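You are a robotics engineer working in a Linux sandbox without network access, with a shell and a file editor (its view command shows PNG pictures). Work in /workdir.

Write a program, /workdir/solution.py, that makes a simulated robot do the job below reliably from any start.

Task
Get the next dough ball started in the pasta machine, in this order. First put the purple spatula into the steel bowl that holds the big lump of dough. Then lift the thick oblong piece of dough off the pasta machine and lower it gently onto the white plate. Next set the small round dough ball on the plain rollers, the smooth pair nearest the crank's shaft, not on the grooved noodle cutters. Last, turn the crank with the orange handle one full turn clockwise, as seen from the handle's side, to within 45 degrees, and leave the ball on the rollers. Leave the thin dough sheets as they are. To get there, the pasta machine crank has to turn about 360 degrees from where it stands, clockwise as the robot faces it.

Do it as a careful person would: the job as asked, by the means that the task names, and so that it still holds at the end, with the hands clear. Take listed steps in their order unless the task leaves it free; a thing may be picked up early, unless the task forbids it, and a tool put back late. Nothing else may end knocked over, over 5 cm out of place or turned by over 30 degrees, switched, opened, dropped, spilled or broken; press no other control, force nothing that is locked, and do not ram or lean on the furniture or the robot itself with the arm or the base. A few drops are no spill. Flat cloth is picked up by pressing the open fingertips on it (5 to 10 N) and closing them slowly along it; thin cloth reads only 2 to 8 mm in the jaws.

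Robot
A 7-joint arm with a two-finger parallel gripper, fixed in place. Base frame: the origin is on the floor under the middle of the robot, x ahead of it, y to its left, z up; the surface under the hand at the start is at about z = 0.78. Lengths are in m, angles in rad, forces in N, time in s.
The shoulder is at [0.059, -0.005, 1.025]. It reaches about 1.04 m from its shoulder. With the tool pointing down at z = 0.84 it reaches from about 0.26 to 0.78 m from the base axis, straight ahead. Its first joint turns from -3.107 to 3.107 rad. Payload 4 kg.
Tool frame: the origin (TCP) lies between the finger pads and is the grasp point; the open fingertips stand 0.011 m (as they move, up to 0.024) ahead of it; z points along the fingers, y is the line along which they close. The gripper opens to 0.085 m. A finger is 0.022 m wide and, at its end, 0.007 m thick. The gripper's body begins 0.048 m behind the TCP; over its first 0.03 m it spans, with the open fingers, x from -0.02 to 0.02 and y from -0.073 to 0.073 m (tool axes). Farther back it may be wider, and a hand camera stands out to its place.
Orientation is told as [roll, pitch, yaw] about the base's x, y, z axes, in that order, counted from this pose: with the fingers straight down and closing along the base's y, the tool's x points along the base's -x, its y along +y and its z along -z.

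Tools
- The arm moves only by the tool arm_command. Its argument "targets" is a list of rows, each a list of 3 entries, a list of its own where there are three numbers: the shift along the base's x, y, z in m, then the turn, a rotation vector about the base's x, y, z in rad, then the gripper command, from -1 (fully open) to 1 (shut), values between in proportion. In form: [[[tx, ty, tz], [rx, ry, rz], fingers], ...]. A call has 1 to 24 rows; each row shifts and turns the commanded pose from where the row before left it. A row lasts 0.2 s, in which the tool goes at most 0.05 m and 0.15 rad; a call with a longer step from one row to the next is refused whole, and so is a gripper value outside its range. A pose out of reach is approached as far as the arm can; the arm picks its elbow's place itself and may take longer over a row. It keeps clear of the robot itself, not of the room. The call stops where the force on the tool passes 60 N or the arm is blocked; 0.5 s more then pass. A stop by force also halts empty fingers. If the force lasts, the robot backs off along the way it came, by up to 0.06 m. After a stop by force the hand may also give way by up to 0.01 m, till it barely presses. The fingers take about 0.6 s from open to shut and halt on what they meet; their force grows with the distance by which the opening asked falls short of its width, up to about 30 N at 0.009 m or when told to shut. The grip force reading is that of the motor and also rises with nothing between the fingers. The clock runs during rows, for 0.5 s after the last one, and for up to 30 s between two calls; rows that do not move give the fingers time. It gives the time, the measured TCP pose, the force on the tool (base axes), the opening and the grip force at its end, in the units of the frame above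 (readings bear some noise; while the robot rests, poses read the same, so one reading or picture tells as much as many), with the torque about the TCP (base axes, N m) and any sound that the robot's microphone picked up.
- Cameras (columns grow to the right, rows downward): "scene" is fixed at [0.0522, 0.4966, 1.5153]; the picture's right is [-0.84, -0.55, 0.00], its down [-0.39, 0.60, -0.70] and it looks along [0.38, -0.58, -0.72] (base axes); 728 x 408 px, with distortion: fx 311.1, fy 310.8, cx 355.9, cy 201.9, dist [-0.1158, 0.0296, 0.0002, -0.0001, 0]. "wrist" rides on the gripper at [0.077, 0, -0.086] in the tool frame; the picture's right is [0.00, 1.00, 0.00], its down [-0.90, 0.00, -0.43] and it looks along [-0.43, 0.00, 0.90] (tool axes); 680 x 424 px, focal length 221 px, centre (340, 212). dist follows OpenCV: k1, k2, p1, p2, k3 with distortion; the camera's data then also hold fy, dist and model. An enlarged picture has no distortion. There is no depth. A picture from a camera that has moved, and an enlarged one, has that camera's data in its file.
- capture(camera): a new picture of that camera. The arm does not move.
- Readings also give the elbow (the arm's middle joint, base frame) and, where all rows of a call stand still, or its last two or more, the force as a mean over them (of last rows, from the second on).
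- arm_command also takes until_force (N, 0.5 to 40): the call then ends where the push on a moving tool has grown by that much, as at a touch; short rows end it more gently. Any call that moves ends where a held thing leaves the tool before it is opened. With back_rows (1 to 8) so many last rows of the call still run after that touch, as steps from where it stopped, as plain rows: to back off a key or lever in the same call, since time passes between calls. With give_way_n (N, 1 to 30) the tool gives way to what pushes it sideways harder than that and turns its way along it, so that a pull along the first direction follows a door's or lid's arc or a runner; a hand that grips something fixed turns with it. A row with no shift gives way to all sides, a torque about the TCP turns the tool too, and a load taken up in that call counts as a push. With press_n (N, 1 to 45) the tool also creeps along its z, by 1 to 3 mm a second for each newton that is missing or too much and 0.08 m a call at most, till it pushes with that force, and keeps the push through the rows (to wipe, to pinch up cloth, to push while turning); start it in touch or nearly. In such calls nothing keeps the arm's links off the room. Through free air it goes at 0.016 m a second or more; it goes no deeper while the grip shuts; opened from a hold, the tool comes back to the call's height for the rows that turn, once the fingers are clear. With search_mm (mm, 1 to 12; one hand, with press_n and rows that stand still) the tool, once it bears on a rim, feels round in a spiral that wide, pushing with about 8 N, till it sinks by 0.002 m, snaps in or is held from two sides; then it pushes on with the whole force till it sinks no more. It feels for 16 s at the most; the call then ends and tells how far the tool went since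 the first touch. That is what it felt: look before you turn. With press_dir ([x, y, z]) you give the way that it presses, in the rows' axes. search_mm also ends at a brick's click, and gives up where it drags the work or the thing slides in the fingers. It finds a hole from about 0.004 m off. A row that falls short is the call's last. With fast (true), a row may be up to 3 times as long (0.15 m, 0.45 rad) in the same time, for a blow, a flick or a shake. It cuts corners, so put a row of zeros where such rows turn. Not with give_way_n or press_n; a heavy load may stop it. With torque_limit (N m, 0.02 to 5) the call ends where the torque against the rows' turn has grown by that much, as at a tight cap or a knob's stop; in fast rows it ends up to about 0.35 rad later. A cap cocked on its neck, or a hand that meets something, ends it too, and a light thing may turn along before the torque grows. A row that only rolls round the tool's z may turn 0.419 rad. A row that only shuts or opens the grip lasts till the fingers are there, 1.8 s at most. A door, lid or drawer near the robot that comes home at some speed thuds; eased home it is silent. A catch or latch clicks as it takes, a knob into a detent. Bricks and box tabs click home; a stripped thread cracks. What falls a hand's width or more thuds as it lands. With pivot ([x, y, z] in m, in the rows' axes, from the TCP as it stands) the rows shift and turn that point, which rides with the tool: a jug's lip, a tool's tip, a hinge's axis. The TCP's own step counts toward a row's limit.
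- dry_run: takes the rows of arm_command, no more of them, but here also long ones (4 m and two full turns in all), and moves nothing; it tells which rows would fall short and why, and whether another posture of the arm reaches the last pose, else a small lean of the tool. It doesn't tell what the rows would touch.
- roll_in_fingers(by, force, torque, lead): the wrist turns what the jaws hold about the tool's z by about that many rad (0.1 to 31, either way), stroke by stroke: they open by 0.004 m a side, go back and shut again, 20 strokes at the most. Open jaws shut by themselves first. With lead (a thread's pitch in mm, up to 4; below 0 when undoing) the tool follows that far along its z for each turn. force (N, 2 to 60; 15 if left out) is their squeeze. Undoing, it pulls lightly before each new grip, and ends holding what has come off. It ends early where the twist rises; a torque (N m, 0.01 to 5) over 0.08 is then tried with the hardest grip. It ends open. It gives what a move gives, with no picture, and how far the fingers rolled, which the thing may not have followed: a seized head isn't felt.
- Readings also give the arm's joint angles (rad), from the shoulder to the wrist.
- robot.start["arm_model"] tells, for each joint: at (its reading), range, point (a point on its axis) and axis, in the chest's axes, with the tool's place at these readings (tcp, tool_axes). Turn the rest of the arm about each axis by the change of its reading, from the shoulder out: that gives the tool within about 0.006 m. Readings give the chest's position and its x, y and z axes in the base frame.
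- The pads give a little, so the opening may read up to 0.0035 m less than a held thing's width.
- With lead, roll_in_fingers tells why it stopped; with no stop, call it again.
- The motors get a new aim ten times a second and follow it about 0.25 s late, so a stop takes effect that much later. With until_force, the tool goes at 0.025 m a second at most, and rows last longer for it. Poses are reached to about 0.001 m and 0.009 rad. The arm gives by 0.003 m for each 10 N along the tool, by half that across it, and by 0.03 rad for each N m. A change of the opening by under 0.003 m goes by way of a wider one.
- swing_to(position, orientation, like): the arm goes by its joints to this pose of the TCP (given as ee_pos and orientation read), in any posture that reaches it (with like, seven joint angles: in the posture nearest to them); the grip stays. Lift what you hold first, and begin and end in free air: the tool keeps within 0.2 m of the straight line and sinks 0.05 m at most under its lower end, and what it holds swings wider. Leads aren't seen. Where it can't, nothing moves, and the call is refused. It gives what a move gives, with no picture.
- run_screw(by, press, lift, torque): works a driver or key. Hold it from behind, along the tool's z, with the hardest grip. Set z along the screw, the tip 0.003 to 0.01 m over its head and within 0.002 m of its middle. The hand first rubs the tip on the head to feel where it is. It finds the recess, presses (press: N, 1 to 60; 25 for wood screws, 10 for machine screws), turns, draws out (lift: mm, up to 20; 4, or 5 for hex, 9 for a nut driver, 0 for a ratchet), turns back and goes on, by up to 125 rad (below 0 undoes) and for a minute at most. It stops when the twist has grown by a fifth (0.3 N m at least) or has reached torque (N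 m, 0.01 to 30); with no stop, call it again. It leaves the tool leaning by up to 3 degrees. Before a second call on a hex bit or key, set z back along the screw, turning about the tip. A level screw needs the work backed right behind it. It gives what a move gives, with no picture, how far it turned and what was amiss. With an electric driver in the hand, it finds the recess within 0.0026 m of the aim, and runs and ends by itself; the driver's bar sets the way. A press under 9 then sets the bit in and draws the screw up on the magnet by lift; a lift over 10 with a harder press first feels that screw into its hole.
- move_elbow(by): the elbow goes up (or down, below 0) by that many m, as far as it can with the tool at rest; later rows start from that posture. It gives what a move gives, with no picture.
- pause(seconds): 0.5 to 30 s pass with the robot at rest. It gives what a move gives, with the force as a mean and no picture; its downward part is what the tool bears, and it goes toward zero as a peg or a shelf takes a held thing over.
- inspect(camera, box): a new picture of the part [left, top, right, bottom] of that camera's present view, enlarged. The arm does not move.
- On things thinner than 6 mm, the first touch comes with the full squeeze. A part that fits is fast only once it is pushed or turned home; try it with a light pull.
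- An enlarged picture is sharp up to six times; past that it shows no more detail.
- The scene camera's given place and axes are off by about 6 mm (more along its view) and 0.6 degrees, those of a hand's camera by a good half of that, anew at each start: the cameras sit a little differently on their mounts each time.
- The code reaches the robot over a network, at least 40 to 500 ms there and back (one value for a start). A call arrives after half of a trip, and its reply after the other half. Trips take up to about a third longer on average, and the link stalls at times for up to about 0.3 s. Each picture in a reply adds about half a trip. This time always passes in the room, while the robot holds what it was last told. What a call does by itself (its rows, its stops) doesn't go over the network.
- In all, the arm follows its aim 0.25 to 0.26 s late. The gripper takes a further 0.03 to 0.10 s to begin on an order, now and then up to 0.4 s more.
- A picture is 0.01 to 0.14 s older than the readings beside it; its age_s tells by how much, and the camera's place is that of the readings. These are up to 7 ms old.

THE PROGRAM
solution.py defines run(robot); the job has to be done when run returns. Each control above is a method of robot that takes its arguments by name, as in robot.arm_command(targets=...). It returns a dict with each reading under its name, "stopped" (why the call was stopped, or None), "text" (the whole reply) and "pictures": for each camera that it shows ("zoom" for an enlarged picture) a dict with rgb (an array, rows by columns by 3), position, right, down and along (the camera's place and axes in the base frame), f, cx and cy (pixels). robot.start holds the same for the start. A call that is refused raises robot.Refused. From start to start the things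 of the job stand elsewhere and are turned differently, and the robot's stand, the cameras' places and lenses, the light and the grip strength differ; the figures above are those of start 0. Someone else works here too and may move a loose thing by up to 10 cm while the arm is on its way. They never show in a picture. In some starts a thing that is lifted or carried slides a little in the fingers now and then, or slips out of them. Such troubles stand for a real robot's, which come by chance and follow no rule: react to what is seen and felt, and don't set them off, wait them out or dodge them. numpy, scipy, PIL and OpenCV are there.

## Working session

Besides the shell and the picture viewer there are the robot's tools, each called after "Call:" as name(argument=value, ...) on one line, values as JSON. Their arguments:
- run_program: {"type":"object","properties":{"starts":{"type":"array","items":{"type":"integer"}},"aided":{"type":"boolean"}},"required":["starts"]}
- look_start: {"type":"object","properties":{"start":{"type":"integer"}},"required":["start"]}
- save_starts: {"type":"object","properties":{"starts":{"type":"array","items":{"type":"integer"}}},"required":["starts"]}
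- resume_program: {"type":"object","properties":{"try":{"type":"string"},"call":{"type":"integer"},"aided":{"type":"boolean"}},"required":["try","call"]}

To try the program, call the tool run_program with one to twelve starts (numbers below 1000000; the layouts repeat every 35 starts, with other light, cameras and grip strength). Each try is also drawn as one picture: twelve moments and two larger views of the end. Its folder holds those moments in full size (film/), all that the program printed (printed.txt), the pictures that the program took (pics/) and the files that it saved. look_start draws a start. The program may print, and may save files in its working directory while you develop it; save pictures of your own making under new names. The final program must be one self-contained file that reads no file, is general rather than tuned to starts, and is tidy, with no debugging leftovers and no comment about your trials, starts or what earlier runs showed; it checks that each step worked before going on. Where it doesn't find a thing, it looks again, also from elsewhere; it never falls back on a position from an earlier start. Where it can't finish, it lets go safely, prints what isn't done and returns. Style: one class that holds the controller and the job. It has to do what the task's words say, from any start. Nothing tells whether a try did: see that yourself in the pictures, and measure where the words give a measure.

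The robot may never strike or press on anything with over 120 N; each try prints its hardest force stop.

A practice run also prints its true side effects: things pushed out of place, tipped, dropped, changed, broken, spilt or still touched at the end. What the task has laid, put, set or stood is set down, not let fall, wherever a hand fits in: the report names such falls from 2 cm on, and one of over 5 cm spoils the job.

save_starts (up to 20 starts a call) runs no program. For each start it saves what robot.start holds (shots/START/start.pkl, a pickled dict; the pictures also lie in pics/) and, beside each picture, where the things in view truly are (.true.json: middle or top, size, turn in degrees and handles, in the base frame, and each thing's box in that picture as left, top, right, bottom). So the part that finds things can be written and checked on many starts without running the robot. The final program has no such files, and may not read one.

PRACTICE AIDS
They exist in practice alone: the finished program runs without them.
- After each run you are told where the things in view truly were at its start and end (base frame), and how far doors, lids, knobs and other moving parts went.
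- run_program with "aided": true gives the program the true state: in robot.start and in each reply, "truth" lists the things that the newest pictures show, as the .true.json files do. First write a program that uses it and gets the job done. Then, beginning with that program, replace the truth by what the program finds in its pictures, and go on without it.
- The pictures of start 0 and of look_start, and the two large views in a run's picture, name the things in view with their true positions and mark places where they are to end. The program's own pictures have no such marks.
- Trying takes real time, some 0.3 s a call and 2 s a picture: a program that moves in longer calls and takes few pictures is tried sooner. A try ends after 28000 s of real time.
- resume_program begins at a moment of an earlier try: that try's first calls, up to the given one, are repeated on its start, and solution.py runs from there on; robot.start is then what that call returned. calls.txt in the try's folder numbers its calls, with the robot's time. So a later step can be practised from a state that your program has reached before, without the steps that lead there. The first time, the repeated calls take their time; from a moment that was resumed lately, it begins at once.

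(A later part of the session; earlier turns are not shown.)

```bash
cd /workdir; cat src/60_job.py
```

```text
    # ---- The spatula ----

    def grasp_spatula(self):
        """Grip the spatula's handle near its middle; where there is no room for that, drag it clear.

        Gives the camera's side (1 toward the handle's end) and the middle in the tool's frame.
        """
        views = self.locate_spatula()
        middle, along = self.spatula
        lying = middle[2] < self.table + 0.015
        if lying:
            middle, along = middle * FLAT + (self.table + SPATULA_THICKNESS / 2) * UP, unit(along * FLAT)
        spine = middle + np.linspace(-0.11, 0.12, 24)[:, None] * along
        square = self.spatula_axes(self.outward(along, middle), 1)
        pads = np.array([(x, y, 0) for x in (-0.01, 0.01) for y in (-0.022, 0.022)]) @ square.T

        def over_dough(point):
            return self.share(views, "dough", point + pads).max() > 0.5

        near = sorted((middle + out * along for out in (0.007, 0.025)), key=over_dough)
        far = [middle + out * along for out in (0.06, 0.09, 0.115)]
        options = [square @ turn((roll, pitch, 0)) @ turn(spin * UP) for roll in (0, 0.25, -0.25, 0.45, -0.45)
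                   for pitch in (0, 0.3, -0.3) for spin in (0, np.pi)]
        depth = tip_ahead(0.036) - SPATULA_THICKNESS / 2
        pos, axes = self.roomiest([(spot - depth * axes[:, 2], axes) for axes in options
                                   for spot in near + far], 0.1, 0.012)

        self.opening = 0.036
        self.travel(pos - 0.04 * axes[:, 2], axes)
        view = self.look()
        purple = self.sample(view, view.redness - np.maximum(view.warmth, 0), spine) > 0.05
        if purple[self.seen(view, spine)].mean() < 0.8:
            raise Mishap("the spatula has been moved")
        self.approach(pos - 0.008 * axes[:, 2], axes)
        if self.shift(0.014 * axes[:, 2], 0.001, until_force=3):
            self.shift(-(0.003 if over_dough(pos + depth * axes[:, 2]) else 0.001) * axes[:, 2])
        self.take(0.0)
        if not 0.01 < self.width < 0.026:
            raise Mishap("the fingers did not get the spatula's handle")
        held = (middle - self.pos) @ axes

        if lying and (abs(held[0]) > 0.04 or axes[2, 2] > -0.99):
            things = self.obstacles()
            way = max(heading(np.arange(16) * np.pi / 8),
                      key=lambda way: flat_distance(spine[:, None] + 0.08 * way, things).min())
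            self.shift(0.004 * UP)
            self.shift(0.08 * way, 0.005, until_force=4)
            self.lower(0.01, 2)
            return self.release(0.036)
        self.shift(0.04 * UP, 0.01)
        if lying and all(self.dough_touches_spatula(view) for view in views):
            self.shake_off_dough()
        return np.sign(axes[:, 0] @ along), held

    def dough_touches_spatula(self, view):
        purple = ndimage.binary_opening(self.coloured(view, "purple"), iterations=2)
        return (ndimage.binary_dilation(purple, iterations=4) & self.coloured(view, "dough")).sum() > 50

    def shake_off_dough(self):
        """Jiggle the spatula upward, so that a sheet which clings to it slides off and stays put."""
        self.follow([(self.aim + (0.0004 * row + 0.025 * (row % 2)) * UP, self.aim_axes)
                     for row in range(1, 97)])

    def bowl_stays(self, tolerance):
        return self.ring_stays(self.bowl, BOWL_RADIUS, lambda view: view.warmth, tolerance)

    def move_spatula(self):
        views = self.locate_bowl()
        self.rests = self.rests or self.spatula_rests(self.lump_heights(views))
        hold = self.grasp_spatula() or self.grasp_spatula()
        if hold is None:
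            raise Mishap("there is no room to grip the spatula")
        ahead, held = hold
        for _ in range(3):
            rest, slope = self.spatula_rest(ahead)
            axes = self.spatula_axes(slope, ahead)
            pos = rest - axes @ held
            self.travel(pos + 0.09 * UP, axes, 0.03)
            if self.bowl_stays(0.012):
                self.move(pos + 0.045 * UP, step=0.015)
                if self.lower(0.07, 2.5) and self.bowl_stays(0.02):
                    break
            self.locate_bowl()
        else:
            raise Mishap("the bowl does not stay in its place")
        if self.pos[2] > pos[2] + 0.015:
            self.lower(self.pos[2] - pos[2] - 0.005, 5)
        if self.pos[2] > pos[2] + 0.03:
            self.rests = None
            raise Mishap("the spatula finds no rest in the bowl")
        self.spatula = rest, slope
        self.release(0.032)

    def spatula_in_bowl(self):
        """Whether, seen from above, most of the spatula lies within the bowl's rim."""
        views = self.look_at(self.bowl, 0.26, 0.26)
        self.spatula = self.find_spatula(views) or self.spatula
        self.bowl = self.find_bowl(views, self.bowl, 0.13)
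        if self.bowl is None:
            self.locate_bowl()
            views = self.look_at(self.bowl, 0.26, 0.26)
        grid = level_grid(self.bowl, 0.26, 0.002)
        radii = flat_distance(grid, self.bowl)[self.share(views, "purple", grid) > 0.25]
        return (radii < BOWL_RADIUS).sum() * 0.002 ** 2 > 0.003 and np.median(radii) < 0.1

    # ---- The oblong piece ----

    def pinch_piece_on_guide(self, along):
        """Pinch the piece that leans on the guide sheet, with the hand tilted to match."""
        axes = turn(-0.384 * self.frame[:, 0]) @ tool_axes(bearing(self.frame[:, 0]))
        tips = self.on_machine((along, -0.02, GUIDE_EDGE[1] + GUIDE_SLOPE * (-0.02 - GUIDE_EDGE[0]) + 0.0055))
        self.opening = 0.044
        self.travel(tips - (tip_ahead(self.opening) + 0.04) * axes[:, 2], axes)
        self.shift(0.04 * axes[:, 2], 0.008)
        self.grip(0.036)
        self.shift(0.008 * axes[:, 2], 0.001, until_force=3)
        self.take(0.01)
        self.shift(self.frame @ (0.003, -0.005, 0.012), 0.003)
        self.shift(0.04 * UP, 0.01)

    def pinch_loose_piece(self):
        """Pinch the piece across its width wherever it has come to lie."""
        piece = self.find_piece(self.look_at(self.freed_at * FLAT + self.table * UP, 0.25, 0.24))
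        piece = piece or self.search("oblong piece", self.find_piece)
        piece = self.find_piece(self.look_at(piece.middle, 0.1, 0.16)) or piece
        tips = piece.middle - min(0.012, piece.middle[2] - self.table - 0.002) * UP
        options = [tool_axes(bearing(way * piece.along), lean, self.azimuth(tips))
                   for lean in (0, 0.15, -0.15, 0.3, 0.45) for way in (1, -1)]
        pos, axes = self.roomiest([(tips - tip_ahead(0.01) * axes[:, 2], axes) for axes in options], 0.1)
        self.opening = 0.06
        self.travel(pos - 0.04 * axes[:, 2], axes)
        if self.shift(0.045 * axes[:, 2], 0.004, until_force=3):
            self.shift(-0.005 * axes[:, 2])
        self.take(0.012)
        self.shift(0.04 * UP, 0.008)

    def move_piece(self):
        self.locate_plate()
        views = self.look_at(self.origin, 0.1, 0.13, (-0.06, 0), bearing(self.frame[:, 0]))
        along = self.piece_on_guide(views)
        if along is None:
            self.pinch_loose_piece()
        else:
            self.pinch_piece_on_guide(along)
        if not self.holds_dough():
            raise Mishap("the oblong piece is not in the fingers")
        if along is not None:
            self.travel(*self.upright(self.on_machine((along, 0.24, 0.085)), bearing(self.frame[:, 0])), 0.03)

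        for _ in range(3):
            way = self.azimuth(self.plate)
            tips = self.plate * FLAT + (self.table + PLATE_FLOOR) * UP
            options = [tool_axes(way + spin, lean, way) for lean in (0, -0.1, 0.1, -0.2, 0.2, -0.3)
                       for spin in (0, 0.6, -0.6, 1.2, -1.2)]
            pos, axes = self.roomiest([(tips - tip_ahead(0.01) * axes[:, 2], axes) for axes in options], 0)
            self.travel(pos + 0.16 * UP, axes, 0.03)
            if self.plate_stays():
                self.approach(pos + 0.04 * UP, axes)
                if not self.holds_dough():
                    raise Mishap("the oblong piece has left the fingers")
                if self.lower(0.06, 2) and self.plate_stays():
                    return self.release(0.05)
            self.locate_plate()
        raise Mishap("the oblong piece finds no rest on the plate")

    def plate_stays(self):
        return self.ring_stays(self.plate, PLATE_RADIUS, lambda view: view.light, 0.015)

    def piece_on_plate(self):
        views = self.locate_plate()
        grid = level_grid(self.plate - 0.005 * UP, 0.1, 0.002)
        radii = flat_distance(grid, self.plate)[self.share(views, "dough", grid) > 0.5]
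        return (radii < 0.08).sum() * 0.002 ** 2 > 0.001 and np.median(radii) < 0.06

    # ---- The ball ----

    def ball_grip(self, ball):
        """A pose with the ball between the fingers; on the machine they close along the rollers."""
        if ball[2] > self.table + 0.08:
            return self.upright(ball, bearing(self.outward(self.frame[:, 1], ball)), (0, 0, BALL_DEPTH))
        options = [tool_axes(self.azimuth(ball) + side, lean, self.azimuth(ball) + side)
                   for lean in np.arange(0, 0.8, 0.05) for side in sorted(np.arange(-1.5, 1.6, 0.25), key=abs)]
        return self.roomiest([(ball - BALL_DEPTH * axes[:, 2], axes) for axes in options], 0.12)

    def move_ball(self):
        pos, axes = self.ball_grip(self.locate_ball())
        self.opening = 0.06
        self.travel(pos - 0.06 * axes[:, 2], axes)
        ball = self.find_ball([self.close_up(self.ball, 0.05)], self.ball, 0.02)
        if ball is None or flat_distance(ball, self.ball) > 0.01:
            raise Mishap("the ball has been moved")
        self.shift((ball - self.ball) / 2 + 0.03 * axes[:, 2], 0.01)
        if self.shift(0.03 * axes[:, 2], 0.004, until_force=3):
            self.shift(-0.003 * axes[:, 2])
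        self.take(0.028)
        self.shift(-0.03 * axes[:, 2], 0.008)
        self.rise(0.02)
        if not self.holds_dough():
            raise Mishap("the ball is not in the fingers")

        seat = self.on_machine(BALL_SEAT)
        self.travel(*self.ball_grip(seat + 0.025 * UP), 0.03)
        if not self.holds_dough():
            raise Mishap("the ball has left the fingers")
        if not self.lower(0.035, 1.5):
            raise Mishap("the rollers are not felt under the ball")
        self.ball = seat
        self.release(0.05)

    def ball_on_rollers(self):
        seat = self.on_machine(BALL_SEAT)
        views = self.look_at(seat, 0.09, 0.13, (-0.03, 0.03), bearing(self.frame[:, 0]))
        ball = self.find_ball(views, seat, 0.08)
        if ball is None:
            return False
        self.ball = ball
        along, across, _ = abs((ball - seat) @ self.frame)
        return along < 0.055 and across < 0.016

    # ---- The crank ----

    def crank_pose(self, turned, tilt):
        """The hand on the handle at a turn of the crank, tilted about the handle."""
        shaft, side = self.frame[:, 0], self.frame[:, 1]
        grip = SHAFT + turn((turned, 0, 0)) @ (self.handle - SHAFT) - (0.008, 0, 0)
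        return self.on_machine(grip), turn(tilt * shaft) @ turn(-0.2 * side) @ tool_axes(bearing(shaft))

    def turn_crank(self):
        """Turn the crank in strokes; the hand turns with the handle and takes a new grip for each."""
        self.read_crank()
        strokes = int(np.ceil(abs(2 * np.pi - self.turned) / 0.8))
        ends = np.linspace(self.turned, 2 * np.pi, strokes + 1)
        tilt = None
        self.opening = 0.05
        for begin, end in zip(ends, ends[1:]):
            aside = (self.crank_pose(end, 0)[0] - self.origin) @ self.frame[:, 1]
            first = min(np.arcsin((aside + 0.09) / HAND_LENGTH), (end - begin) / 2) - (end - begin)
            if tilt is None:
                pos, axes = self.crank_pose(begin, first)
                self.travel(pos - 0.05 * axes[:, 2], axes)
                if self.shift(0.05 * axes[:, 2], 0.005, until_force=8):
                    raise Mishap("the fingers met something at the crank's handle")
            else:
                self.follow([self.crank_pose(begin, t) for t in np.linspace(tilt, first, 8)[1:]])
            self.grip(0.0)
            if not 0.015 < self.width < 0.03:
                raise Mishap("the fingers did not get the crank's handle")
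            self.follow([self.crank_pose(begin + t, first + t) for t in np.linspace(0, end - begin, 11)[1:]])
            self.turned, tilt = end, first + end - begin
            self.grip(0.045)
        self.release(0.05)

    def crank_turned(self):
        self.read_crank()
        return abs(self.turned - 2 * np.pi) < 0.25

    # ---- The job ----

    def attempt(self, act, worked, highest):
        """Do a step until a look shows that it has worked. False if it never does.

        A thing that left the hand above the height `highest` is taken up and set down again.
        """
        for tries_left in reversed(range(TRIES)):
            self.guarded(act)
            if self.guarded(worked) and (self.freed_at[2] < self.table + highest or tries_left < 2):
                return True
        return False

    def guarded(self, action):
        try:
            return action()
        except Mishap as mishap:
            print(f"Starting over: {mishap}.")
            self.recover()
            return False

    def work(self):
        steps = [("find the pasta machine", self.survey, lambda: self.origin is not None, np.inf),
                 ("put the spatula into the bowl", self.move_spatula, self.spatula_in_bowl, 0.15),
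                 ("lay the oblong piece on the plate", self.move_piece, self.piece_on_plate, 0.06),
                 ("set the ball on the plain rollers", self.move_ball, self.ball_on_rollers, 0.165),
                 ("turn the crank", self.turn_crank, self.crank_turned, np.inf),
                 ("leave the ball on the rollers", self.keep_ball, self.ball_on_rollers, np.inf)]
        try:
            while steps and self.attempt(*steps[0][1:]):
                steps.pop(0)
            self.travel(*self.upright(self.table_middle() + 0.3 * UP, self.facing))
        except (Mishap, self.robot.Refused) as trouble:
            print(f"Stopping: {trouble}.")
        print("Not done: " + "; ".join(step[0] for step in steps) + "." if steps else "The job is done.")

    def keep_ball(self):
        if not self.ball_on_rollers():
            self.move_ball()


def run(robot):
    PastaJob(robot).work()
```

Call:
run_program(starts=[3,7,14,17,2,12,13,16], aided=true)

```text
start 3: the program ran to its end; ended at 466 s after 287 calls; force stops 0; side effects: none; picture: runs/016_start3/film.png
truly, at the start (base frame, m): purple spatula middle [0.536, -0.233, 0.784], turned -83.0 degrees; floury dough bowl middle [0.629, 0.109, 0.827], turned 107.0 degrees; flattened dough piece middle [0.532, -0.447, 0.901]; side plate middle [0.289, 0.089, 0.79], turned -179.0 degrees; dough ball middle [0.864, 0.007, 0.795]; pasta machine rollers top [0.566, -0.434, 0.893], turned -93.0 degrees; pasta machine crank middle [0.503, -0.395, 0.871], turned to -0.0 degrees (shut 0.0, open 360.0); plain roller middle [0.566, -0.448, 0.88], turned to -0.0 degrees (shut 0.0, open 360.0); dough sheet middle [0.676, -0.185, 0.782]; left wide noodle roller middle [0.563, -0.5, 0.887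], turned to 0.0 degrees (shut 0.0, open 360.0); thickness dial middle [0.668, -0.436, 0.88], turned to 45.0 degrees (shut 0.0, open 270.0); right wide noodle roller middle [0.562, -0.517, 0.887], turned to 0.0 degrees (shut 0.0, open 360.0); dough lump middle [0.627, 0.092, 0.827]; left fine noodle roller middle [0.561, -0.535, 0.887], turned to 0.0 degrees (shut 0.0, open 360.0)
truly, at the end (base frame, m): purple spatula middle [0.56, 0.112, 0.867], turned -136.0 degrees; floury dough bowl middle [0.629, 0.109, 0.827], turned 107.0 degrees; flattened dough piece middle [0.287, 0.088, 0.793]; side plate middle [0.289, 0.089, 0.79], turned -179.0 degrees; dough ball middle [0.569, -0.434, 0.909]; pasta machine rollers top [0.566, -0.434, 0.893], turned -93.0 degrees; pasta machine crank middle [0.503, -0.395, 0.871], turned to 360.4 degrees (shut 0.0, open 360.0); dough lump middle [0.627, 0.092, 0.827]; dough sheet middle [0.676, -0.185, 0.782]; dough sheet middle [0.74, -0.186, 0.782]; plain roller middle [0.566, -0.448, 0.88], turned to 360.4 degrees (shut 0.0, open 360.0); dough sheet middle [0.804, -0.176, 0.782]; left wide noodle roller middle [0.563, -0.5, 0.887], turned to 0.0 degrees (shut 0.0, open 360.0)
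truly, parts that move: pasta machine crank turns from 0 (shut) to 360 (open) degrees: -0 at the start, -0.4 to 360.4 on the way, 360.4 at the end; plain roller turns from 0 (shut) to 360 (open) degrees: -0 at the start, -0.4 to 360.4 on the way, 360.4 at the end; left wide noodle roller turns from 0 (shut) to 360 (open) degrees: 0 at the start, 0 to 0 on the way, 0 at the end; thickness dial turns from 0 (shut) to 270 (open) degrees: 45 at the start, 45 to 45 on the way, 45 at the end; right wide noodle roller turns from 0 (shut) to 360 (open) degrees: 0 at the start, 0 to 0 on the way, 0 at the end; left fine noodle roller turns from 0 (shut) to 360 (open) degrees: 0 at the start, 0 to 0 on the way, 0 at the end; right fine noodle roller turns from 0 (shut) to 360 (open) degrees: 0 at the start, 0 to 0 on the way, 0 at the end
Starting over: injected.
Starting over: the oblong piece has left the fingers.
Starting over: the ball has left the fingers.
The job is done.

start 7: the program ran to its end; ended at 296 s after 213 calls; force stops 0; side effects: none; picture: runs/016_start7/film.png
truly, at the start (base frame, m): purple spatula middle [0.532, -0.083, 0.784], turned 61.0 degrees; floury dough bowl middle [0.608, 0.208, 0.827], turned -90.0 degrees; flattened dough piece middle [0.532, -0.397, 0.901]; side plate middle [0.299, 0.035, 0.79], turned -69.0 degrees; dough ball middle [0.864, 0.057, 0.795]; pasta machine rollers top [0.566, -0.384, 0.893], turned -93.0 degrees; pasta machine crank middle [0.503, -0.345, 0.871], turned to -0.0 degrees (shut 0.0, open 360.0); plain roller middle [0.566, -0.398, 0.88], turned to -0.0 degrees (shut 0.0, open 360.0)
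truly, at the end (base frame, m): purple spatula middle [0.664, 0.205, 0.868], turned 43.0 degrees; floury dough bowl middle [0.608, 0.208, 0.827], turned -90.0 degrees; flattened dough piece middle [0.539, -0.291, 0.789]; side plate middle [0.299, 0.035, 0.79], turned -69.0 degrees; dough ball middle [0.864, 0.057, 0.795]; pasta machine rollers top [0.566, -0.384, 0.893], turned -93.0 degrees; pasta machine crank middle [0.503, -0.345, 0.871], turned to -0.3 degrees (shut 0.0, open 360.0); dough sheet middle [0.676, -0.135, 0.782]; plain roller middle [0.566, -0.398, 0.88], turned to -0.3 degrees (shut 0.0, open 360.0); thickness dial middle [0.668, -0.386, 0.88], turned to 45.0 degrees (shut 0.0, open 270.0); dough sheet middle [0.74, -0.136, 0.782]; right wide noodle roller middle [0.562, -0.467, 0.887], turned to 0.0 degrees (shut 0.0, open 360.0); left fine noodle roller middle [0.561, -0.485, 0.887], turned to 0.0 degrees (shut 0.0, open 360.0); dough sheet middle [0.804, -0.126, 0.782]; dough lump middle [0.616, 0.224, 0.827]; right fine noodle roller middle [0.56, -0.502, 0.887], turned to 0.0 degrees (shut 0.0, open 360.0)
truly, parts that move: pasta machine crank turns from 0 (shut) to 360 (open) degrees: -0 at the start, -0.3 to -0 on the way, -0.3 at the end; plain roller turns from 0 (shut) to 360 (open) degrees: -0 at the start, -0.3 to -0 on the way, -0.3 at the end; thickness dial turns from 0 (shut) to 270 (open) degrees: 45 at the start, 45 to 45 on the way, 45 at the end; left wide noodle roller turns from 0 (shut) to 360 (open) degrees: 0 at the start, 0 to 0 on the way, 0 at the end; right wide noodle roller turns from 0 (shut) to 360 (open) degrees: 0 at the start, 0 to 0 on the way, 0 at the end; left fine noodle roller turns from 0 (shut) to 360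 (open) degrees: 0 at the start, 0 to 0 on the way, 0 at the end; right fine noodle roller turns from 0 (shut) to 360 (open) degrees: 0 at the start, 0 to 0 on the way, 0 at the end
Starting over: injected.
Starting over: stopped in row 5: the held thing left the tool; the commanded pose is now the measured one.
Starting over: something is in the hand's way.
Starting over: something is in the hand's way.
Starting over: something is in the hand's way.
Starting over: something is in the hand's way.
Not done: lay the oblong piece on the plate; set the ball on the plain rollers; turn the crank; leave the ball on the rollers.

start 14: the program ran to its end; ended at 455 s after 289 calls; force stops 0; side effects: none; picture: runs/016_start14/film.png
truly, at the start (base frame, m): purple spatula middle [0.577, -0.206, 0.784], turned 83.0 degrees; floury dough bowl middle [0.622, 0.118, 0.827], turned -5.0 degrees; flattened dough piece middle [0.532, -0.447, 0.901]; side plate middle [0.325, 0.086, 0.79], turned 41.0 degrees; dough ball middle [0.864, 0.007, 0.795]; pasta machine rollers top [0.566, -0.434, 0.893], turned -93.0 degrees; pasta machine crank middle [0.503, -0.395, 0.871], turned to -0.0 degrees (shut 0.0, open 360.0); dough lump middle [0.607, 0.127, 0.827]
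truly, at the end (base frame, m): purple spatula middle [0.624, 0.174, 0.868], turned 134.0 degrees; floury dough bowl middle [0.622, 0.118, 0.827], turned -5.0 degrees; flattened dough piece middle [0.533, -0.426, 0.906]; side plate middle [0.325, 0.086, 0.79], turned 41.0 degrees; dough ball middle [0.864, 0.007, 0.795]; pasta machine rollers top [0.566, -0.434, 0.893], turned -93.0 degrees; pasta machine crank middle [0.503, -0.403, 0.861], turned to -33.3 degrees (shut 0.0, open 360.0); plain roller middle [0.566, -0.448, 0.88], turned to -33.3 degrees (shut 0.0, open 360.0); dough sheet middle [0.676, -0.185, 0.782]; thickness dial middle [0.668, -0.436, 0.88], turned to 45.0 degrees (shut 0.0, open 270.0); dough sheet middle [0.74, -0.186, 0.782]; right wide noodle roller middle [0.562, -0.517, 0.887], turned to 0.0 degrees (shut 0.0, open 360.0); dough lump middle [0.607, 0.126, 0.827]; right fine noodle roller middle [0.56, -0.552, 0.887], turned to 0.0 degrees (shut 0.0, open 360.0); dough sheet middle [0.804, -0.176, 0.782]
truly, parts that move: pasta machine crank turns from 0 (shut) to 360 (open) degrees: -0 at the start, -40.3 to -0 on the way, -33.3 at the end; plain roller turns from 0 (shut) to 360 (open) degrees: -0 at the start, -40.3 to -0 on the way, -33.3 at the end; thickness dial turns from 0 (shut) to 270 (open) degrees: 45 at the start, 45 to 45 on the way, 45 at the end; right wide noodle roller turns from 0 (shut) to 360 (open) degrees: 0 at the start, 0 to 0 on the way, 0 at the end; left wide noodle roller turns from 0 (shut) to 360 (open) degrees: 0 at the start, 0 to 0 on the way, 0 at the end; left fine noodle roller turns from 0 (shut) to 360 (open) degrees: 0 at the start, 0 to 0 on the way, 0 at the end; right fine noodle roller turns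 from 0 (shut) to 360 (open) degrees: 0 at the start, 0 to 0 on the way, 0 at the end
Starting over: injected.
Starting over: the oblong piece has left the fingers.
Starting over: the oblong piece has left the fingers.
Starting over: the oblong piece has left the fingers.
Starting over: the oblong piece has left the fingers.
Starting over: stopped in row 3: the held thing left the tool; the commanded pose is now the measured one.
Not done: lay the oblong piece on the plate; set the ball on the plain rollers; turn the crank; leave the ball on the rollers.

start 17: the program ran to its end; ended at 399 s after 268 calls; force stops 0; side effects: none; picture: runs/016_start17/film.png
truly, at the start (base frame, m): purple spatula middle [0.556, -0.173, 0.784], turned 107.0 degrees; floury dough bowl middle [0.653, 0.132, 0.827], turned 78.0 degrees; flattened dough piece middle [0.532, -0.447, 0.901]; side plate middle [0.326, -0.003, 0.79], turned 114.0 degrees; dough ball middle [0.864, 0.007, 0.795]; pasta machine rollers top [0.566, -0.434, 0.893], turned -93.0 degrees; pasta machine crank middle [0.503, -0.395, 0.871], turned to -0.0 degrees (shut 0.0, open 360.0)
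truly, at the end (base frame, m): purple spatula middle [0.595, 0.137, 0.868], turned -138.0 degrees; floury dough bowl middle [0.653, 0.132, 0.827], turned 78.0 degrees; flattened dough piece middle [0.324, -0.005, 0.793]; side plate middle [0.326, -0.003, 0.79], turned 114.0 degrees; dough ball middle [0.568, -0.431, 0.91]; pasta machine rollers top [0.566, -0.434, 0.893], turned -93.0 degrees; pasta machine crank middle [0.503, -0.395, 0.873], turned to 364.0 degrees (shut 0.0, open 360.0); dough sheet middle [0.676, -0.185, 0.782]; plain roller middle [0.566, -0.448, 0.88], turned to 364.0 degrees (shut 0.0, open 360.0); thickness dial middle [0.668, -0.436, 0.88], turned to 45.0 degrees (shut 0.0, open 270.0); dough sheet middle [0.74, -0.186, 0.782]; left wide noodle roller middle [0.563, -0.5, 0.887], turned to 0.0 degrees (shut 0.0, open 360.0); dough lump middle [0.643, 0.118, 0.827]; right wide noodle roller middle [0.562, -0.517, 0.887], turned to 0.0 degrees (shut 0.0, open 360.0); left fine noodle roller middle [0.561, -0.535, 0.887], turned to 0.0 degrees (shut 0.0, open 360.0); dough sheet middle [0.804, -0.176, 0.782]
truly, parts that move: pasta machine crank turns from 0 (shut) to 360 (open) degrees: -0 at the start, -0.4 to 364 on the way, 364 at the end; plain roller turns from 0 (shut) to 360 (open) degrees: -0 at the start, -0.4 to 364 on the way, 364 at the end; thickness dial turns from 0 (shut) to 270 (open) degrees: 45 at the start, 45 to 45 on the way, 45 at the end; left wide noodle roller turns from 0 (shut) to 360 (open) degrees: 0 at the start, 0 to 0 on the way, 0 at the end; right wide noodle roller turns from 0 (shut) to 360 (open) degrees: 0 at the start, 0 to 0 on the way, 0 at the end; left fine noodle roller turns from 0 (shut) to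 360 (open) degrees: 0 at the start, 0 to 0 on the way, 0 at the end; right fine noodle roller turns from 0 (shut) to 360 (open) degrees: 0 at the start, 0 to 0 on the way, 0 at the end
Starting over: injected.
Starting over: the oblong piece has left the fingers.
The job is done.

start 2: the program ran to its end; ended at 272 s after 174 calls; force stops 0; side effects: none; picture: runs/016_start2/film.png
truly, at the start (base frame, m): purple spatula middle [0.45, -0.196, 0.784], turned 149.0 degrees; floury dough bowl middle [0.628, 0.122, 0.827], turned 12.0 degrees; flattened dough piece middle [0.532, -0.447, 0.901]; side plate middle [0.334, 0.155, 0.79], turned -77.0 degrees; dough ball middle [0.864, 0.007, 0.795]; pasta machine rollers top [0.566, -0.434, 0.893], turned -93.0 degrees; pasta machine crank middle [0.503, -0.395, 0.871], turned to -0.0 degrees (shut 0.0, open 360.0); plain roller middle [0.566, -0.448, 0.88], turned to -0.0 degrees (shut 0.0, open 360.0); left wide noodle roller middle [0.563, -0.5, 0.887], turned to 0.0 degrees (shut 0.0, open 360.0); right wide noodle roller middle [0.562, -0.517, 0.887], turned to 0.0 degrees (shut 0.0, open 360.0); left fine noodle roller middle [0.561, -0.535, 0.887], turned to 0.0 degrees (shut 0.0, open 360.0); right fine noodle roller middle [0.56, -0.552, 0.887], turned to 0.0 degrees (shut 0.0, open 360.0); thickness dial middle [0.668, -0.436, 0.88], turned to 45.0 degrees (shut 0.0, open 270.0)
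truly, at the end (base frame, m): purple spatula middle [0.633, 0.192, 0.869], turned 133.0 degrees; floury dough bowl middle [0.628, 0.122, 0.827], turned 12.0 degrees; flattened dough piece middle [0.332, 0.165, 0.792]; side plate middle [0.334, 0.155, 0.79], turned -77.0 degrees; dough ball middle [0.566, -0.433, 0.912]; pasta machine rollers top [0.566, -0.434, 0.893], turned -93.0 degrees; pasta machine crank middle [0.503, -0.395, 0.873], turned to 363.6 degrees (shut 0.0, open 360.0); dough sheet middle [0.676, -0.185, 0.782]; plain roller middle [0.566, -0.448, 0.88], turned to 363.6 degrees (shut 0.0, open 360.0); thickness dial middle [0.668, -0.436, 0.88], turned to 45.0 degrees (shut 0.0, open 270.0); dough sheet middle [0.74, -0.186, 0.782]; left wide noodle roller middle [0.563, -0.5, 0.887], turned to 0.0 degrees (shut 0.0, open 360.0); dough lump middle [0.611, 0.126, 0.827]; right wide noodle roller middle [0.562, -0.517, 0.887], turned to 0.0 degrees (shut 0.0, open 360.0); left fine noodle roller middle [0.561, -0.535, 0.887], turned to 0.0 degrees (shut 0.0, open 360.0); dough sheet middle [0.804, -0.176, 0.782]
truly, parts that move: pasta machine crank turns from 0 (shut) to 360 (open) degrees: -0 at the start, -0.4 to 363.6 on the way, 363.6 at the end; plain roller turns from 0 (shut) to 360 (open) degrees: -0 at the start, -0.4 to 363.6 on the way, 363.6 at the end; left wide noodle roller turns from 0 (shut) to 360 (open) degrees: 0 at the start, 0 to 0 on the way, 0 at the end; right wide noodle roller turns from 0 (shut) to 360 (open) degrees: 0 at the start, 0 to 0 on the way, 0 at the end; left fine noodle roller turns from 0 (shut) to 360 (open) degrees: 0 at the start, 0 to 0 on the way, 0 at the end; right fine noodle roller turns from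 0 (shut) to 360 (open) degrees: 0 at the start, 0 to 0 on the way, 0 at the end; thickness dial turns from 0 (shut) to 270 (open) degrees: 45 at the start, 45 to 45 on the way, 45 at the end
The job is done.

start 12: the program ran to its end; ended at 280 s after 174 calls; force stops 0; side effects: none; picture: runs/016_start12/film.png
truly, at the start (base frame, m): purple spatula middle [0.522, -0.196, 0.784], turned -151.0 degrees; floury dough bowl middle [0.666, 0.1, 0.827], turned 112.0 degrees; flattened dough piece middle [0.532, -0.447, 0.901]; side plate middle [0.311, 0.183, 0.79], turned 136.0 degrees; dough ball middle [0.864, 0.007, 0.795]; pasta machine rollers top [0.566, -0.434, 0.893], turned -93.0 degrees; pasta machine crank middle [0.503, -0.395, 0.871], turned to -0.0 degrees (shut 0.0, open 360.0)
truly, at the end (base frame, m): purple spatula middle [0.599, 0.09, 0.869], turned -124.0 degrees; floury dough bowl middle [0.666, 0.1, 0.827], turned 112.0 degrees; flattened dough piece middle [0.306, 0.192, 0.793]; side plate middle [0.311, 0.183, 0.79], turned 136.0 degrees; dough ball middle [0.568, -0.431, 0.911]; pasta machine rollers top [0.566, -0.434, 0.893], turned -93.0 degrees; pasta machine crank middle [0.503, -0.394, 0.873], turned to 364.0 degrees (shut 0.0, open 360.0); dough lump middle [0.666, 0.082, 0.827]; dough sheet middle [0.676, -0.185, 0.782]; dough sheet middle [0.74, -0.185, 0.782]; plain roller middle [0.566, -0.448, 0.88], turned to 364.0 degrees (shut 0.0, open 360.0); dough sheet middle [0.804, -0.176, 0.782]; thickness dial middle [0.668, -0.436, 0.88], turned to 45.0 degrees (shut 0.0, open 270.0)
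truly, parts that move: pasta machine crank turns from 0 (shut) to 360 (open) degrees: -0 at the start, -0.4 to 364 on the way, 364 at the end; plain roller turns from 0 (shut) to 360 (open) degrees: -0 at the start, -0.4 to 364 on the way, 364 at the end; thickness dial turns from 0 (shut) to 270 (open) degrees: 45 at the start, 45 to 45 on the way, 45 at the end; right wide noodle roller turns from 0 (shut) to 360 (open) degrees: 0 at the start, 0 to 0 on the way, 0 at the end; left fine noodle roller turns from 0 (shut) to 360 (open) degrees: 0 at the start, 0 to 0 on the way, 0 at the end; right fine noodle roller turns from 0 (shut) to 360 (open) degrees: 0 at the start, 0 to 0 on the way, 0 at the end; left wide noodle roller turns from 0 (shut) to 360 (open) degrees: 0 at the start, 0 to 0 on the way, 0 at the end
The job is done.

start 13: the program ran to its end; ended at 257 s after 171 calls; force stops 0; side effects: none; picture: runs/016_start13/film.png
truly, at the start (base frame, m): purple spatula middle [0.335, -0.214, 0.784], turned 171.0 degrees; floury dough bowl middle [0.615, 0.096, 0.827], turned 85.0 degrees; flattened dough piece middle [0.532, -0.447, 0.901]; side plate middle [0.306, 0.073, 0.79], turned 48.0 degrees; dough ball middle [0.864, 0.007, 0.795]; pasta machine rollers top [0.566, -0.434, 0.893], turned -93.0 degrees; pasta machine crank middle [0.503, -0.395, 0.871], turned to -0.0 degrees (shut 0.0, open 360.0); dough lump middle [0.606, 0.081, 0.827]
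truly, at the end (base frame, m): purple spatula middle [0.557, 0.09, 0.869], turned -127.0 degrees; floury dough bowl middle [0.615, 0.096, 0.827], turned 85.0 degrees; flattened dough piece middle [0.304, 0.085, 0.792]; side plate middle [0.306, 0.073, 0.79], turned 48.0 degrees; dough ball middle [0.567, -0.433, 0.912]; pasta machine rollers top [0.566, -0.434, 0.893], turned -93.0 degrees; pasta machine crank middle [0.503, -0.395, 0.872], turned to 362.3 degrees (shut 0.0, open 360.0); plain roller middle [0.566, -0.448, 0.88], turned to 362.3 degrees (shut 0.0, open 360.0); left wide noodle roller middle [0.563, -0.5, 0.887], turned to 0.0 degrees (shut 0.0, open 360.0); thickness dial middle [0.668, -0.436, 0.88], turned to 45.0 degrees (shut 0.0, open 270.0); dough sheet middle [0.676, -0.185, 0.782]; right wide noodle roller middle [0.562, -0.517, 0.887], turned to 0.0 degrees (shut 0.0, open 360.0); left fine noodle roller middle [0.561, -0.535, 0.887], turned to 0.0 degrees (shut 0.0, open 360.0); right fine noodle roller middle [0.56, -0.552, 0.887], turned to 0.0 degrees (shut 0.0, open 360.0); dough sheet middle [0.74, -0.186, 0.782]; dough lump middle [0.606, 0.081, 0.827]
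truly, parts that move: pasta machine crank turns from 0 (shut) to 360 (open) degrees: -0 at the start, -0.3 to 362.3 on the way, 362.3 at the end; plain roller turns from 0 (shut) to 360 (open) degrees: -0 at the start, -0.3 to 362.3 on the way, 362.3 at the end; thickness dial turns from 0 (shut) to 270 (open) degrees: 45 at the start, 45 to 45 on the way, 45 at the end; right wide noodle roller turns from 0 (shut) to 360 (open) degrees: 0 at the start, 0 to 0 on the way, 0 at the end; left fine noodle roller turns from 0 (shut) to 360 (open) degrees: 0 at the start, 0 to 0 on the way, 0 at the end; right fine noodle roller turns from 0 (shut) to 360 (open) degrees: 0 at the start, 0 to 0 on the way, 0 at the end; left wide noodle roller turns from 0 (shut) to 360 (open) degrees: 0 at the start, 0 to 0 on the way, 0 at the end
The job is done.

start 16: the program ran to its end; ended at 296 s after 172 calls; force stops 0; side effects: none; picture: runs/016_start16/film.png
truly, at the start (base frame, m): purple spatula middle [0.387, -0.232, 0.784], turned -4.0 degrees; floury dough bowl middle [0.692, 0.109, 0.827], turned -170.0 degrees; flattened dough piece middle [0.532, -0.447, 0.901]; side plate middle [0.307, 0.066, 0.79], turned 102.0 degrees; dough ball middle [0.864, 0.007, 0.795]; pasta machine rollers top [0.566, -0.434, 0.893], turned -93.0 degrees; pasta machine crank middle [0.503, -0.395, 0.871], turned to -0.0 degrees (shut 0.0, open 360.0)
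truly, at the end (base frame, m): purple spatula middle [0.641, 0.142, 0.869], turned 100.0 degrees; floury dough bowl middle [0.692, 0.109, 0.827], turned -170.0 degrees; flattened dough piece middle [0.305, 0.081, 0.792]; side plate middle [0.307, 0.066, 0.79], turned 102.0 degrees; dough ball middle [0.567, -0.431, 0.91]; pasta machine rollers top [0.566, -0.434, 0.893], turned -93.0 degrees; pasta machine crank middle [0.503, -0.394, 0.873], turned to 364.6 degrees (shut 0.0, open 360.0); plain roller middle [0.566, -0.448, 0.88], turned to 364.6 degrees (shut 0.0, open 360.0); left wide noodle roller middle [0.563, -0.5, 0.887], turned to 0.0 degrees (shut 0.0, open 360.0); right wide noodle roller middle [0.562, -0.517, 0.887], turned to 0.0 degrees (shut 0.0, open 360.0); thickness dial middle [0.668, -0.436, 0.88], turned to 45.0 degrees (shut 0.0, open 270.0); left fine noodle roller middle [0.561, -0.535, 0.887], turned to 0.0 degrees (shut 0.0, open 360.0); right fine noodle roller middle [0.56, -0.552, 0.887], turned to 0.0 degrees (shut 0.0, open 360.0); dough sheet middle [0.676, -0.185, 0.782]; baking powder lid middle [0.75, -0.485, 0.884], turned 100.0 degrees; dough sheet middle [0.74, -0.186, 0.782]
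truly, parts that move: pasta machine crank turns from 0 (shut) to 360 (open) degrees: -0 at the start, -0.3 to 364.6 on the way, 364.6 at the end; plain roller turns from 0 (shut) to 360 (open) degrees: -0 at the start, -0.3 to 364.6 on the way, 364.6 at the end; right wide noodle roller turns from 0 (shut) to 360 (open) degrees: 0 at the start, 0 to 0 on the way, 0 at the end; left fine noodle roller turns from 0 (shut) to 360 (open) degrees: 0 at the start, 0 to 0 on the way, 0 at the end; thickness dial turns from 0 (shut) to 270 (open) degrees: 45 at the start, 45 to 45 on the way, 45 at the end; right fine noodle roller turns from 0 (shut) to 360 (open) degrees: 0 at the start, 0 to 0 on the way, 0 at the end; left wide noodle roller turns from 0 (shut) to 360 (open) degrees: 0 at the start, 0 to 0 on the way, 0 at the end
The job is done.
```

```bash
cd /workdir; cat dev/lg.sh; grep -n "move_piece" runs/016_start7/log.txt | head -3; sed -n '/> move_piece/,$p' runs/016_start7/log.txt | cut -c1-220 | head -90
```

```text
#!/bin/bash
# lg.sh rundir from-call to-call
grep -v "TRUE.*\(roller\|dial\|sheet\|strip\|lump\|tray\|packet\|tub\|lid\|bag\|basin\|flour \)" /workdir/runs/$1/log.txt | awk -v a=${2:-0} -v b=${3:-9999} '$1>=a && $1<=b' | sed 's/  */ /g; s/\[ /[/g; s/the commanded pose is now the measured one//' | cut -c1-170
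77: 90 146.8 > move_piece
92:108 170.5 ! move_piece Mishap('stopped in row 5: the held thing left the tool; the commanded pose is now the measured one')
100:113 177.7 > move_piece
 90 146.8 > move_piece
 90 146.8   > locate_plate
 92 149.9     = find_plate [0.2977 0.0343 0.7978] 0.81
 92 149.9   = locate_plate (view) 
 96 155.0   = piece_on_guide -0.0375 
 96 155.0   > pinch_piece_on_guide
103 164.1        CALL arm_command 3 [ 0.53   -0.3954  0.9213] F [0.9, 1.3, 0.5] w 0.0363 ommanded pose now lies on the row's line, as far along as the tool got 
104 165.8        CALL arm_command  [ 0.5311 -0.3935  0.9231] F [-0.2, 4.5, 4.2] w 0.007  
104 165.8        TRUE flattened dough piece [0.534, -0.396, 0.904]   
104 165.8     = take None (([ 0.5311, -0.3935,  0.9231]), 0.007, 8.3, [-0.134, 0.778, 0.761, 1.351, -0.251, 0.942, 0.75])
105 167.4        TRUE flattened dough piece [0.535, -0.404, 0.912]   
106 169.0        TRUE flattened dough piece [0.535, -0.404, 0.953]   
107 169.0   = holds_dough True 
108 170.5      CALL arm_command  [ 0.5364 -0.3203  0.9727] F [0.5, 0.6, 0.1] w 0.0094 e held thing left the tool; the commanded pose is now the measured one 
108 170.5      TRUE flattened dough piece [0.539, -0.291, 0.79]   
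108 170.5 ! move_piece Mishap('stopped in row 5: the held thing left the tool; the commanded pose is now the measured one')
108 170.5 > recover
110 173.4   = release None (([ 0.5354, -0.3117,  1.011 ]), 0.0307, 0.0, [-0.044, 0.632, 0.756, 1.257, -0.206, 1.236, 0.667])
111 174.8 > piece_on_plate
111 174.8   > locate_plate
113 177.7     = find_plate [0.2976 0.0342 0.7978] 0.81
113 177.7   = locate_plate (view) 
113 177.7 = piece_on_plate False 
113 177.7 > move_piece
113 177.7   > locate_plate
115 178.6     = find_plate [0.2977 0.0342 0.7978] 0.81
115 178.6   = locate_plate (view) 
119 183.1   = piece_on_guide None 
119 183.1   > pinch_loose_piece
123 186.1     = find_piece [ 0.5449 -0.2973  0.8107] [-0.9999  0.0139  0.    ] 0.024 
127 188.7     = find_piece [ 0.54   -0.2968  0.7848] [-1.     -0.0002  0.    ] 0.040 
127 188.7     = roomiest ([ 0.531  -0.2914  0.8026] <(3, 3)>) [0.   0.45]
129 196.9        CALL arm_command 5 [ 0.5061 -0.2789  0.8598] F [-0.4, 1.1, 0.0] w 0.0604 ommanded pose now lies on the row's line, as far along as the tool got 
129 196.9   ! pinch_loose_piece Mishap("something is in the hand's way")
129 196.9 ! move_piece Mishap("something is in the hand's way")
129 196.9 > recover
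132 200.8   = release None (([ 0.462 , -0.2524,  0.9684]), 0.0805, 0.1, [0.11, 0.26, 0.836, 2.025, -0.487, 0.534, 1.03])
133 202.0 > piece_on_plate
133 202.0   > locate_plate
135 204.5     = find_plate [0.297  0.034  0.7978] 0.81
135 204.5   = locate_plate (view) 
135 204.5 = piece_on_plate False 
135 204.5 > move_piece
135 204.5   > locate_plate
137 205.5     = find_plate [0.2976 0.0343 0.7978] 0.81
137 205.5   = locate_plate (view) 
141 209.9   = piece_on_guide None 
141 209.9   > pinch_loose_piece
145 212.9     = find_piece [ 0.544  -0.296   0.8065] [-0.9996  0.0296  0.    ] 0.028 
154 219.5     = find_piece None 
154 219.5     = roomiest ([ 0.535  -0.2906  0.8163] <(3, 3)>) [-0.03  0.45]
156 227.9        CALL arm_command 5 [ 0.5155 -0.281   0.8628] F [0.1, -0.3, 0.5] w 0.0603 ommanded pose now lies on the row's line, as far along as the tool got 
156 227.9   ! pinch_loose_piece Mishap("something is in the hand's way")
156 227.9 ! move_piece Mishap("something is in the hand's way")
156 227.9 > recover
159 232.1   = release None (([ 0.4702, -0.2542,  0.9688]), 0.0806, 0.0, [0.161, 0.295, 0.911, 2.007, -0.571, 0.559, 1.079])
160 233.3 > piece_on_plate
160 233.3   > locate_plate
162 235.8     = find_plate [0.2976 0.0345 0.7978] 0.81
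162 235.8   = locate_plate (view) 
162 235.8 = piece_on_plate False 
162 235.8 > move_piece
162 235.8   > locate_plate
164 237.0     = find_plate [0.2977 0.0341 0.7978] 0.81
164 237.0   = locate_plate (view) 
168 241.5   = piece_on_guide None 
168 241.5   > pinch_loose_piece
172 244.5     = find_piece [ 0.5448 -0.2968  0.81  ] [-0.9999  0.0119  0.    ] 0.024 
176 247.1     = find_piece None 
176 247.1     = roomiest ([ 0.5417 -0.295   0.822 ] <(3, 3)>) [-0.01  0.15]
178 253.6        CALL arm_command 5 [ 0.5329 -0.2899  0.891 ] F [-0.9, 2.7, 0.7] w 0.0599 ommanded pose now lies on the row's line, as far along as the tool got 
178 253.6   ! pinch_loose_piece Mishap("something is in the hand's way")
178 253.6 ! move_piece Mishap("something is in the hand's way")
178 253.6 > recover
179 254.8      CALL arm_command  [ 0.5335 -0.2885  0.8897] F [2.5, 4.1, -1.4] w 0.0806  
181 257.5   = release None (([ 0.5226, -0.2843,  0.9683]), 0.0801, 0.0, [-0.005, 0.635, 0.949, 1.473, -0.602, 1.168, 1.016])
182 258.7 > piece_on_plate
182 258.7   > locate_plate
184 261.5     = find_plate [0.2977 0.0343 0.7978] 0.81
184 261.5   = locate_plate (view) 
184 261.5 = piece_on_plate False 
184 261.5 > move_piece
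184 261.5   > locate_plate
186 262.5     = find_plate [0.2982 0.0342 0.7978] 0.81
186 262.5   = locate_plate (view) 
190 267.2   = piece_on_guide None 
190 267.2   > pinch_loose_piece
194 270.2     = find_piece [ 0.5443 -0.2955  0.8064] [-0.9999  0.0134  0.    ] 0.026 
204 277.3     = find_piece None 
204 277.3     = roomiest ([ 0.5352 -0.2901  0.8163] <(3, 3)>) [-0.01  0.45]
```

```bash
cd /workdir; sed -n '/> move_piece/,$p' runs/016_start14/log.txt | grep -v "find_plate\|locate_plate\|ring_stays" | cut -c1-200 | head -120
```

```text
 88 131.2 > move_piece
 94 139.3   = piece_on_guide -0.0360 
 94 139.3   > pinch_piece_on_guide
100 147.7        CALL arm_command 3 [ 0.5301 -0.4446  0.9216] F [0.1, 1.1, 0.6] w 0.0369 ommanded pose now lies on the row's line, as far along as the tool got 
101 148.9        CALL arm_command  [ 0.5316 -0.4431  0.9238] F [0.0, 4.9, 4.1] w 0.0104  
101 148.9        TRUE flattened dough piece [0.534, -0.445, 0.904]   
101 148.9     = take None (([ 0.5316, -0.4431,  0.9238]), 0.0104, 3.8, [-0.37, 0.782, 0.471, 1.218, -0.028, 0.969, 0.649])
102 150.5        TRUE flattened dough piece [0.534, -0.453, 0.912]   
103 152.1        TRUE flattened dough piece [0.535, -0.453, 0.952]   
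104 152.1   = holds_dough True 
105 153.2      TRUE flattened dough piece [0.535, -0.441, 0.952]   
105 153.2   INJECT move_piece 0.05
106 154.6      TRUE flattened dough piece [0.536, -0.444, 0.903]   
111 160.9   = roomiest ([0.324  0.0859 0.8118] <(3, 3)>) [0.33 0.  ]
117 172.1   = holds_dough False 
117 172.1 ! move_piece Mishap('the oblong piece has left the fingers')
117 172.1 > recover
123 185.6      CALL arm_command 2 [ 0.5298 -0.4402  0.9318] F [0.0, 0.0, 0.5] w 0.0102 ommanded pose now lies on the row's line, as far along as the tool got 
125 188.7   = release None (([ 0.5306, -0.425 ,  0.97  ]), 0.0303, 0.1, [-0.368, 0.71, 0.419, 1.183, 0.045, 1.072, 0.607])
126 190.1 > piece_on_plate
128 194.3 = piece_on_plate False 
128 194.3 > move_piece
134 202.1   = piece_on_guide None 
134 202.1   > pinch_loose_piece
138 206.3     = find_piece [ 0.538  -0.4427  0.9026] [-0.9995  0.032   0.    ] 0.028 
142 209.1     = find_piece [ 0.5374 -0.4429  0.9004] [-0.9996  0.0288  0.    ] 0.027 
142 209.1     = roomiest ([ 0.5347 -0.4404  0.9124] <(3, 3)>) [-0.03  0.15]
146 216.4        CALL arm_command 3 [ 0.5336 -0.44    0.9235] F [-0.9, 0.8, 0.5] w 0.0603 ommanded pose now lies on the row's line, as far along as the tool got 
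148 218.8        TRUE flattened dough piece [0.537, -0.439, 0.9]   
148 218.8     = take None (([ 0.5328, -0.4394,  0.9284]), 0.012, 0.5, [-0.564, 0.796, 0.408, 1.093, -0.333, 1.155, 0.925])
150 220.6   = holds_dough True 
150 220.6   = roomiest ([0.3243 0.0858 0.8118] <(3, 3)>) [0.33 0.  ]
155 232.0   = holds_dough False 
155 232.0 ! move_piece Mishap('the oblong piece has left the fingers')
155 232.0 > recover
160 243.4      CALL arm_command 2 [ 0.5321 -0.4398  0.9312] F [-0.3, 0.2, 1.6] w 0.012 ommanded pose now lies on the row's line, as far along as the tool got 
162 246.2   = release None (([ 0.5278, -0.4353,  0.9709]), 0.0322, 0.0, [-0.571, 0.747, 0.403, 1.044, -0.305, 1.243, 0.899])
163 247.7 > piece_on_plate
165 251.4 = piece_on_plate False 
165 251.4 > move_piece
171 258.4   = piece_on_guide None 
171 258.4   > pinch_loose_piece
175 261.9     = find_piece [ 0.5394 -0.4395  0.9033] [-0.9992  0.0408  0.    ] 0.025 
179 264.6     = find_piece [ 0.5386 -0.4398  0.9028] [-0.9995  0.0314  0.    ] 0.022 
179 264.6     = roomiest ([ 0.5359 -0.4374  0.9148] <(3, 3)>) [-0.03  0.15]
184 273.5        CALL arm_command 3 [ 0.5347 -0.4368  0.9237] F [0.0, 0.2, 0.6] w 0.0604 ommanded pose now lies on the row's line, as far along as the tool got 
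186 275.8     = take None (([ 0.533 , -0.4363,  0.9293]), 0.0119, 0.2, [-0.56, 0.792, 0.403, 1.093, -0.325, 1.161, 0.915])
188 278.4   = holds_dough True 
188 278.4   = roomiest ([0.3242 0.086  0.8118] <(3, 3)>) [0.33 0.  ]
192 288.9   = holds_dough False 
192 288.9 ! move_piece Mishap('the oblong piece has left the fingers')
192 288.9 > recover
198 302.9      CALL arm_command 2 [ 0.5343 -0.4356  0.9302] F [0.1, 0.1, 0.4] w 0.0119 ommanded pose now lies on the row's line, as far along as the tool got 
200 305.8   = release None (([ 0.5289, -0.4325,  0.9702]), 0.032, 0.0, [-0.565, 0.749, 0.398, 1.04, -0.297, 1.25, 0.888])
201 307.2 > piece_on_plate
203 311.4 = piece_on_plate False 
203 311.4 > move_piece
209 318.4   = piece_on_guide None 
209 318.4   > pinch_loose_piece
213 322.8     = find_piece [ 0.539  -0.4391  0.901 ] [-0.9996  0.028   0.    ] 0.027 
217 325.6     = find_piece [ 0.5386 -0.44    0.9   ] [-0.9996  0.0295  0.    ] 0.024 
217 325.6     = roomiest ([ 0.5386 -0.44    0.9122] <(3, 3)>) [-0.03  0.  ]
221 332.8        CALL arm_command 3 [ 0.5395 -0.4411  0.9194] F [0.5, 0.2, 0.4] w 0.0604 ommanded pose now lies on the row's line, as far along as the tool got 
223 335.6        CALL arm_command  [ 0.5382 -0.4568  0.928 ] F [8.0, -24.3, -1.3] w 0.0155  
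223 335.6        TRUE flattened dough piece [0.538, -0.444, 0.904]   
223 335.6     = take None (([ 0.5382, -0.4568,  0.928 ]), 0.0155, 13.4, [-0.614, 0.939, 0.422, 0.782, -0.332, 1.429, 0.876])
224 337.4        TRUE flattened dough piece [0.532, -0.428, 0.907]   
225 337.4   = holds_dough True 
225 337.4   = roomiest ([0.3241 0.0859 0.8118] <(3, 3)>) [0.33 0.  ]
232 351.8   = holds_dough False 
232 351.8 ! move_piece Mishap('the oblong piece has left the fingers')
232 351.8 > recover
237 363.5      CALL arm_command 2 [ 0.5388 -0.441   0.9289] F [0.1, 0.5, 1.3] w 0.0119 ommanded pose now lies on the row's line, as far along as the tool got 
239 367.0   = release None (([ 0.5377, -0.441 ,  0.9695]), 0.032, 0.1, [-0.625, 0.923, 0.415, 0.677, -0.332, 1.576, 0.848])
240 368.4 > piece_on_plate
242 372.2 = piece_on_plate False 
242 372.2 > move_piece
248 378.4   = piece_on_guide None 
248 378.4   > pinch_loose_piece
252 382.1     = find_piece None 
252 382.1     > search
262 397.4       = find_piece [ 0.326  -0.3721  0.7853] [-0.9834 -0.1815  0.    ] 0.026 
262 397.4     = search [ 0.326  -0.3721  0.7853] [-0.9834 -0.1815  0.    ] 0.026 
273 411.1     = find_piece None 
273 411.1     = roomiest ([ 0.3281 -0.375   0.8065] <(3, 3)>) [-2.96  0.15]
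276 422.5        TRUE pasta machine crank [0.503, -0.397, 0.867]   -11.9
277 423.4        CALL arm_command  [ 0.3311 -0.3792  0.8457] F [-2.4, -2.5, 3.2] w 0.0615  
277 423.4        TRUE pasta machine crank [0.503, -0.398, 0.866]   -15.2
279 427.2        TRUE pasta machine crank [0.503, -0.406, 0.86]   -40.2
280 433.0        CALL arm_command  [ 0.3297 -0.3749  0.8026] F [1.2, -3.4, 6.6] w 0.0351  
280 433.0     = take None (([ 0.3297, -0.3749,  0.8026]), 0.0351, 16.3, [-0.379, 0.963, 1.019, 1.639, -0.805, 1.194, -1.333])
281 434.2        CALL arm_command  [ 0.3286 -0.3715  0.8073] F [0.4, -1.1, -1.3] w 0.0351 e held thing left the tool; the commanded pose is now the measured one 
281 434.2        TRUE pasta machine crank [0.503, -0.403, 0.862]   -32.6
281 434.2   ! pinch_loose_piece Mishap('stopped in row 3: the held thing left the tool; the commanded pose is now the measured one')
281 434.2 ! move_piece Mishap('stopped in row 3: the held thing left the tool; the commanded pose is now the measured one')
281 434.2 > recover
282 440.0      CALL arm_command  [ 0.3288 -0.3722  0.8093] F [0.1, -2.6, 4.8] w 0.06  
284 444.2   = release None (([ 0.3435, -0.391 ,  0.9686]), 0.0555, 0.0, [-0.375, 0.784, 1.138, 1.342, -0.623, 1.571, -1.489])
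285 445.4 > piece_on_plate
288 452.0 = piece_on_plate False 
```

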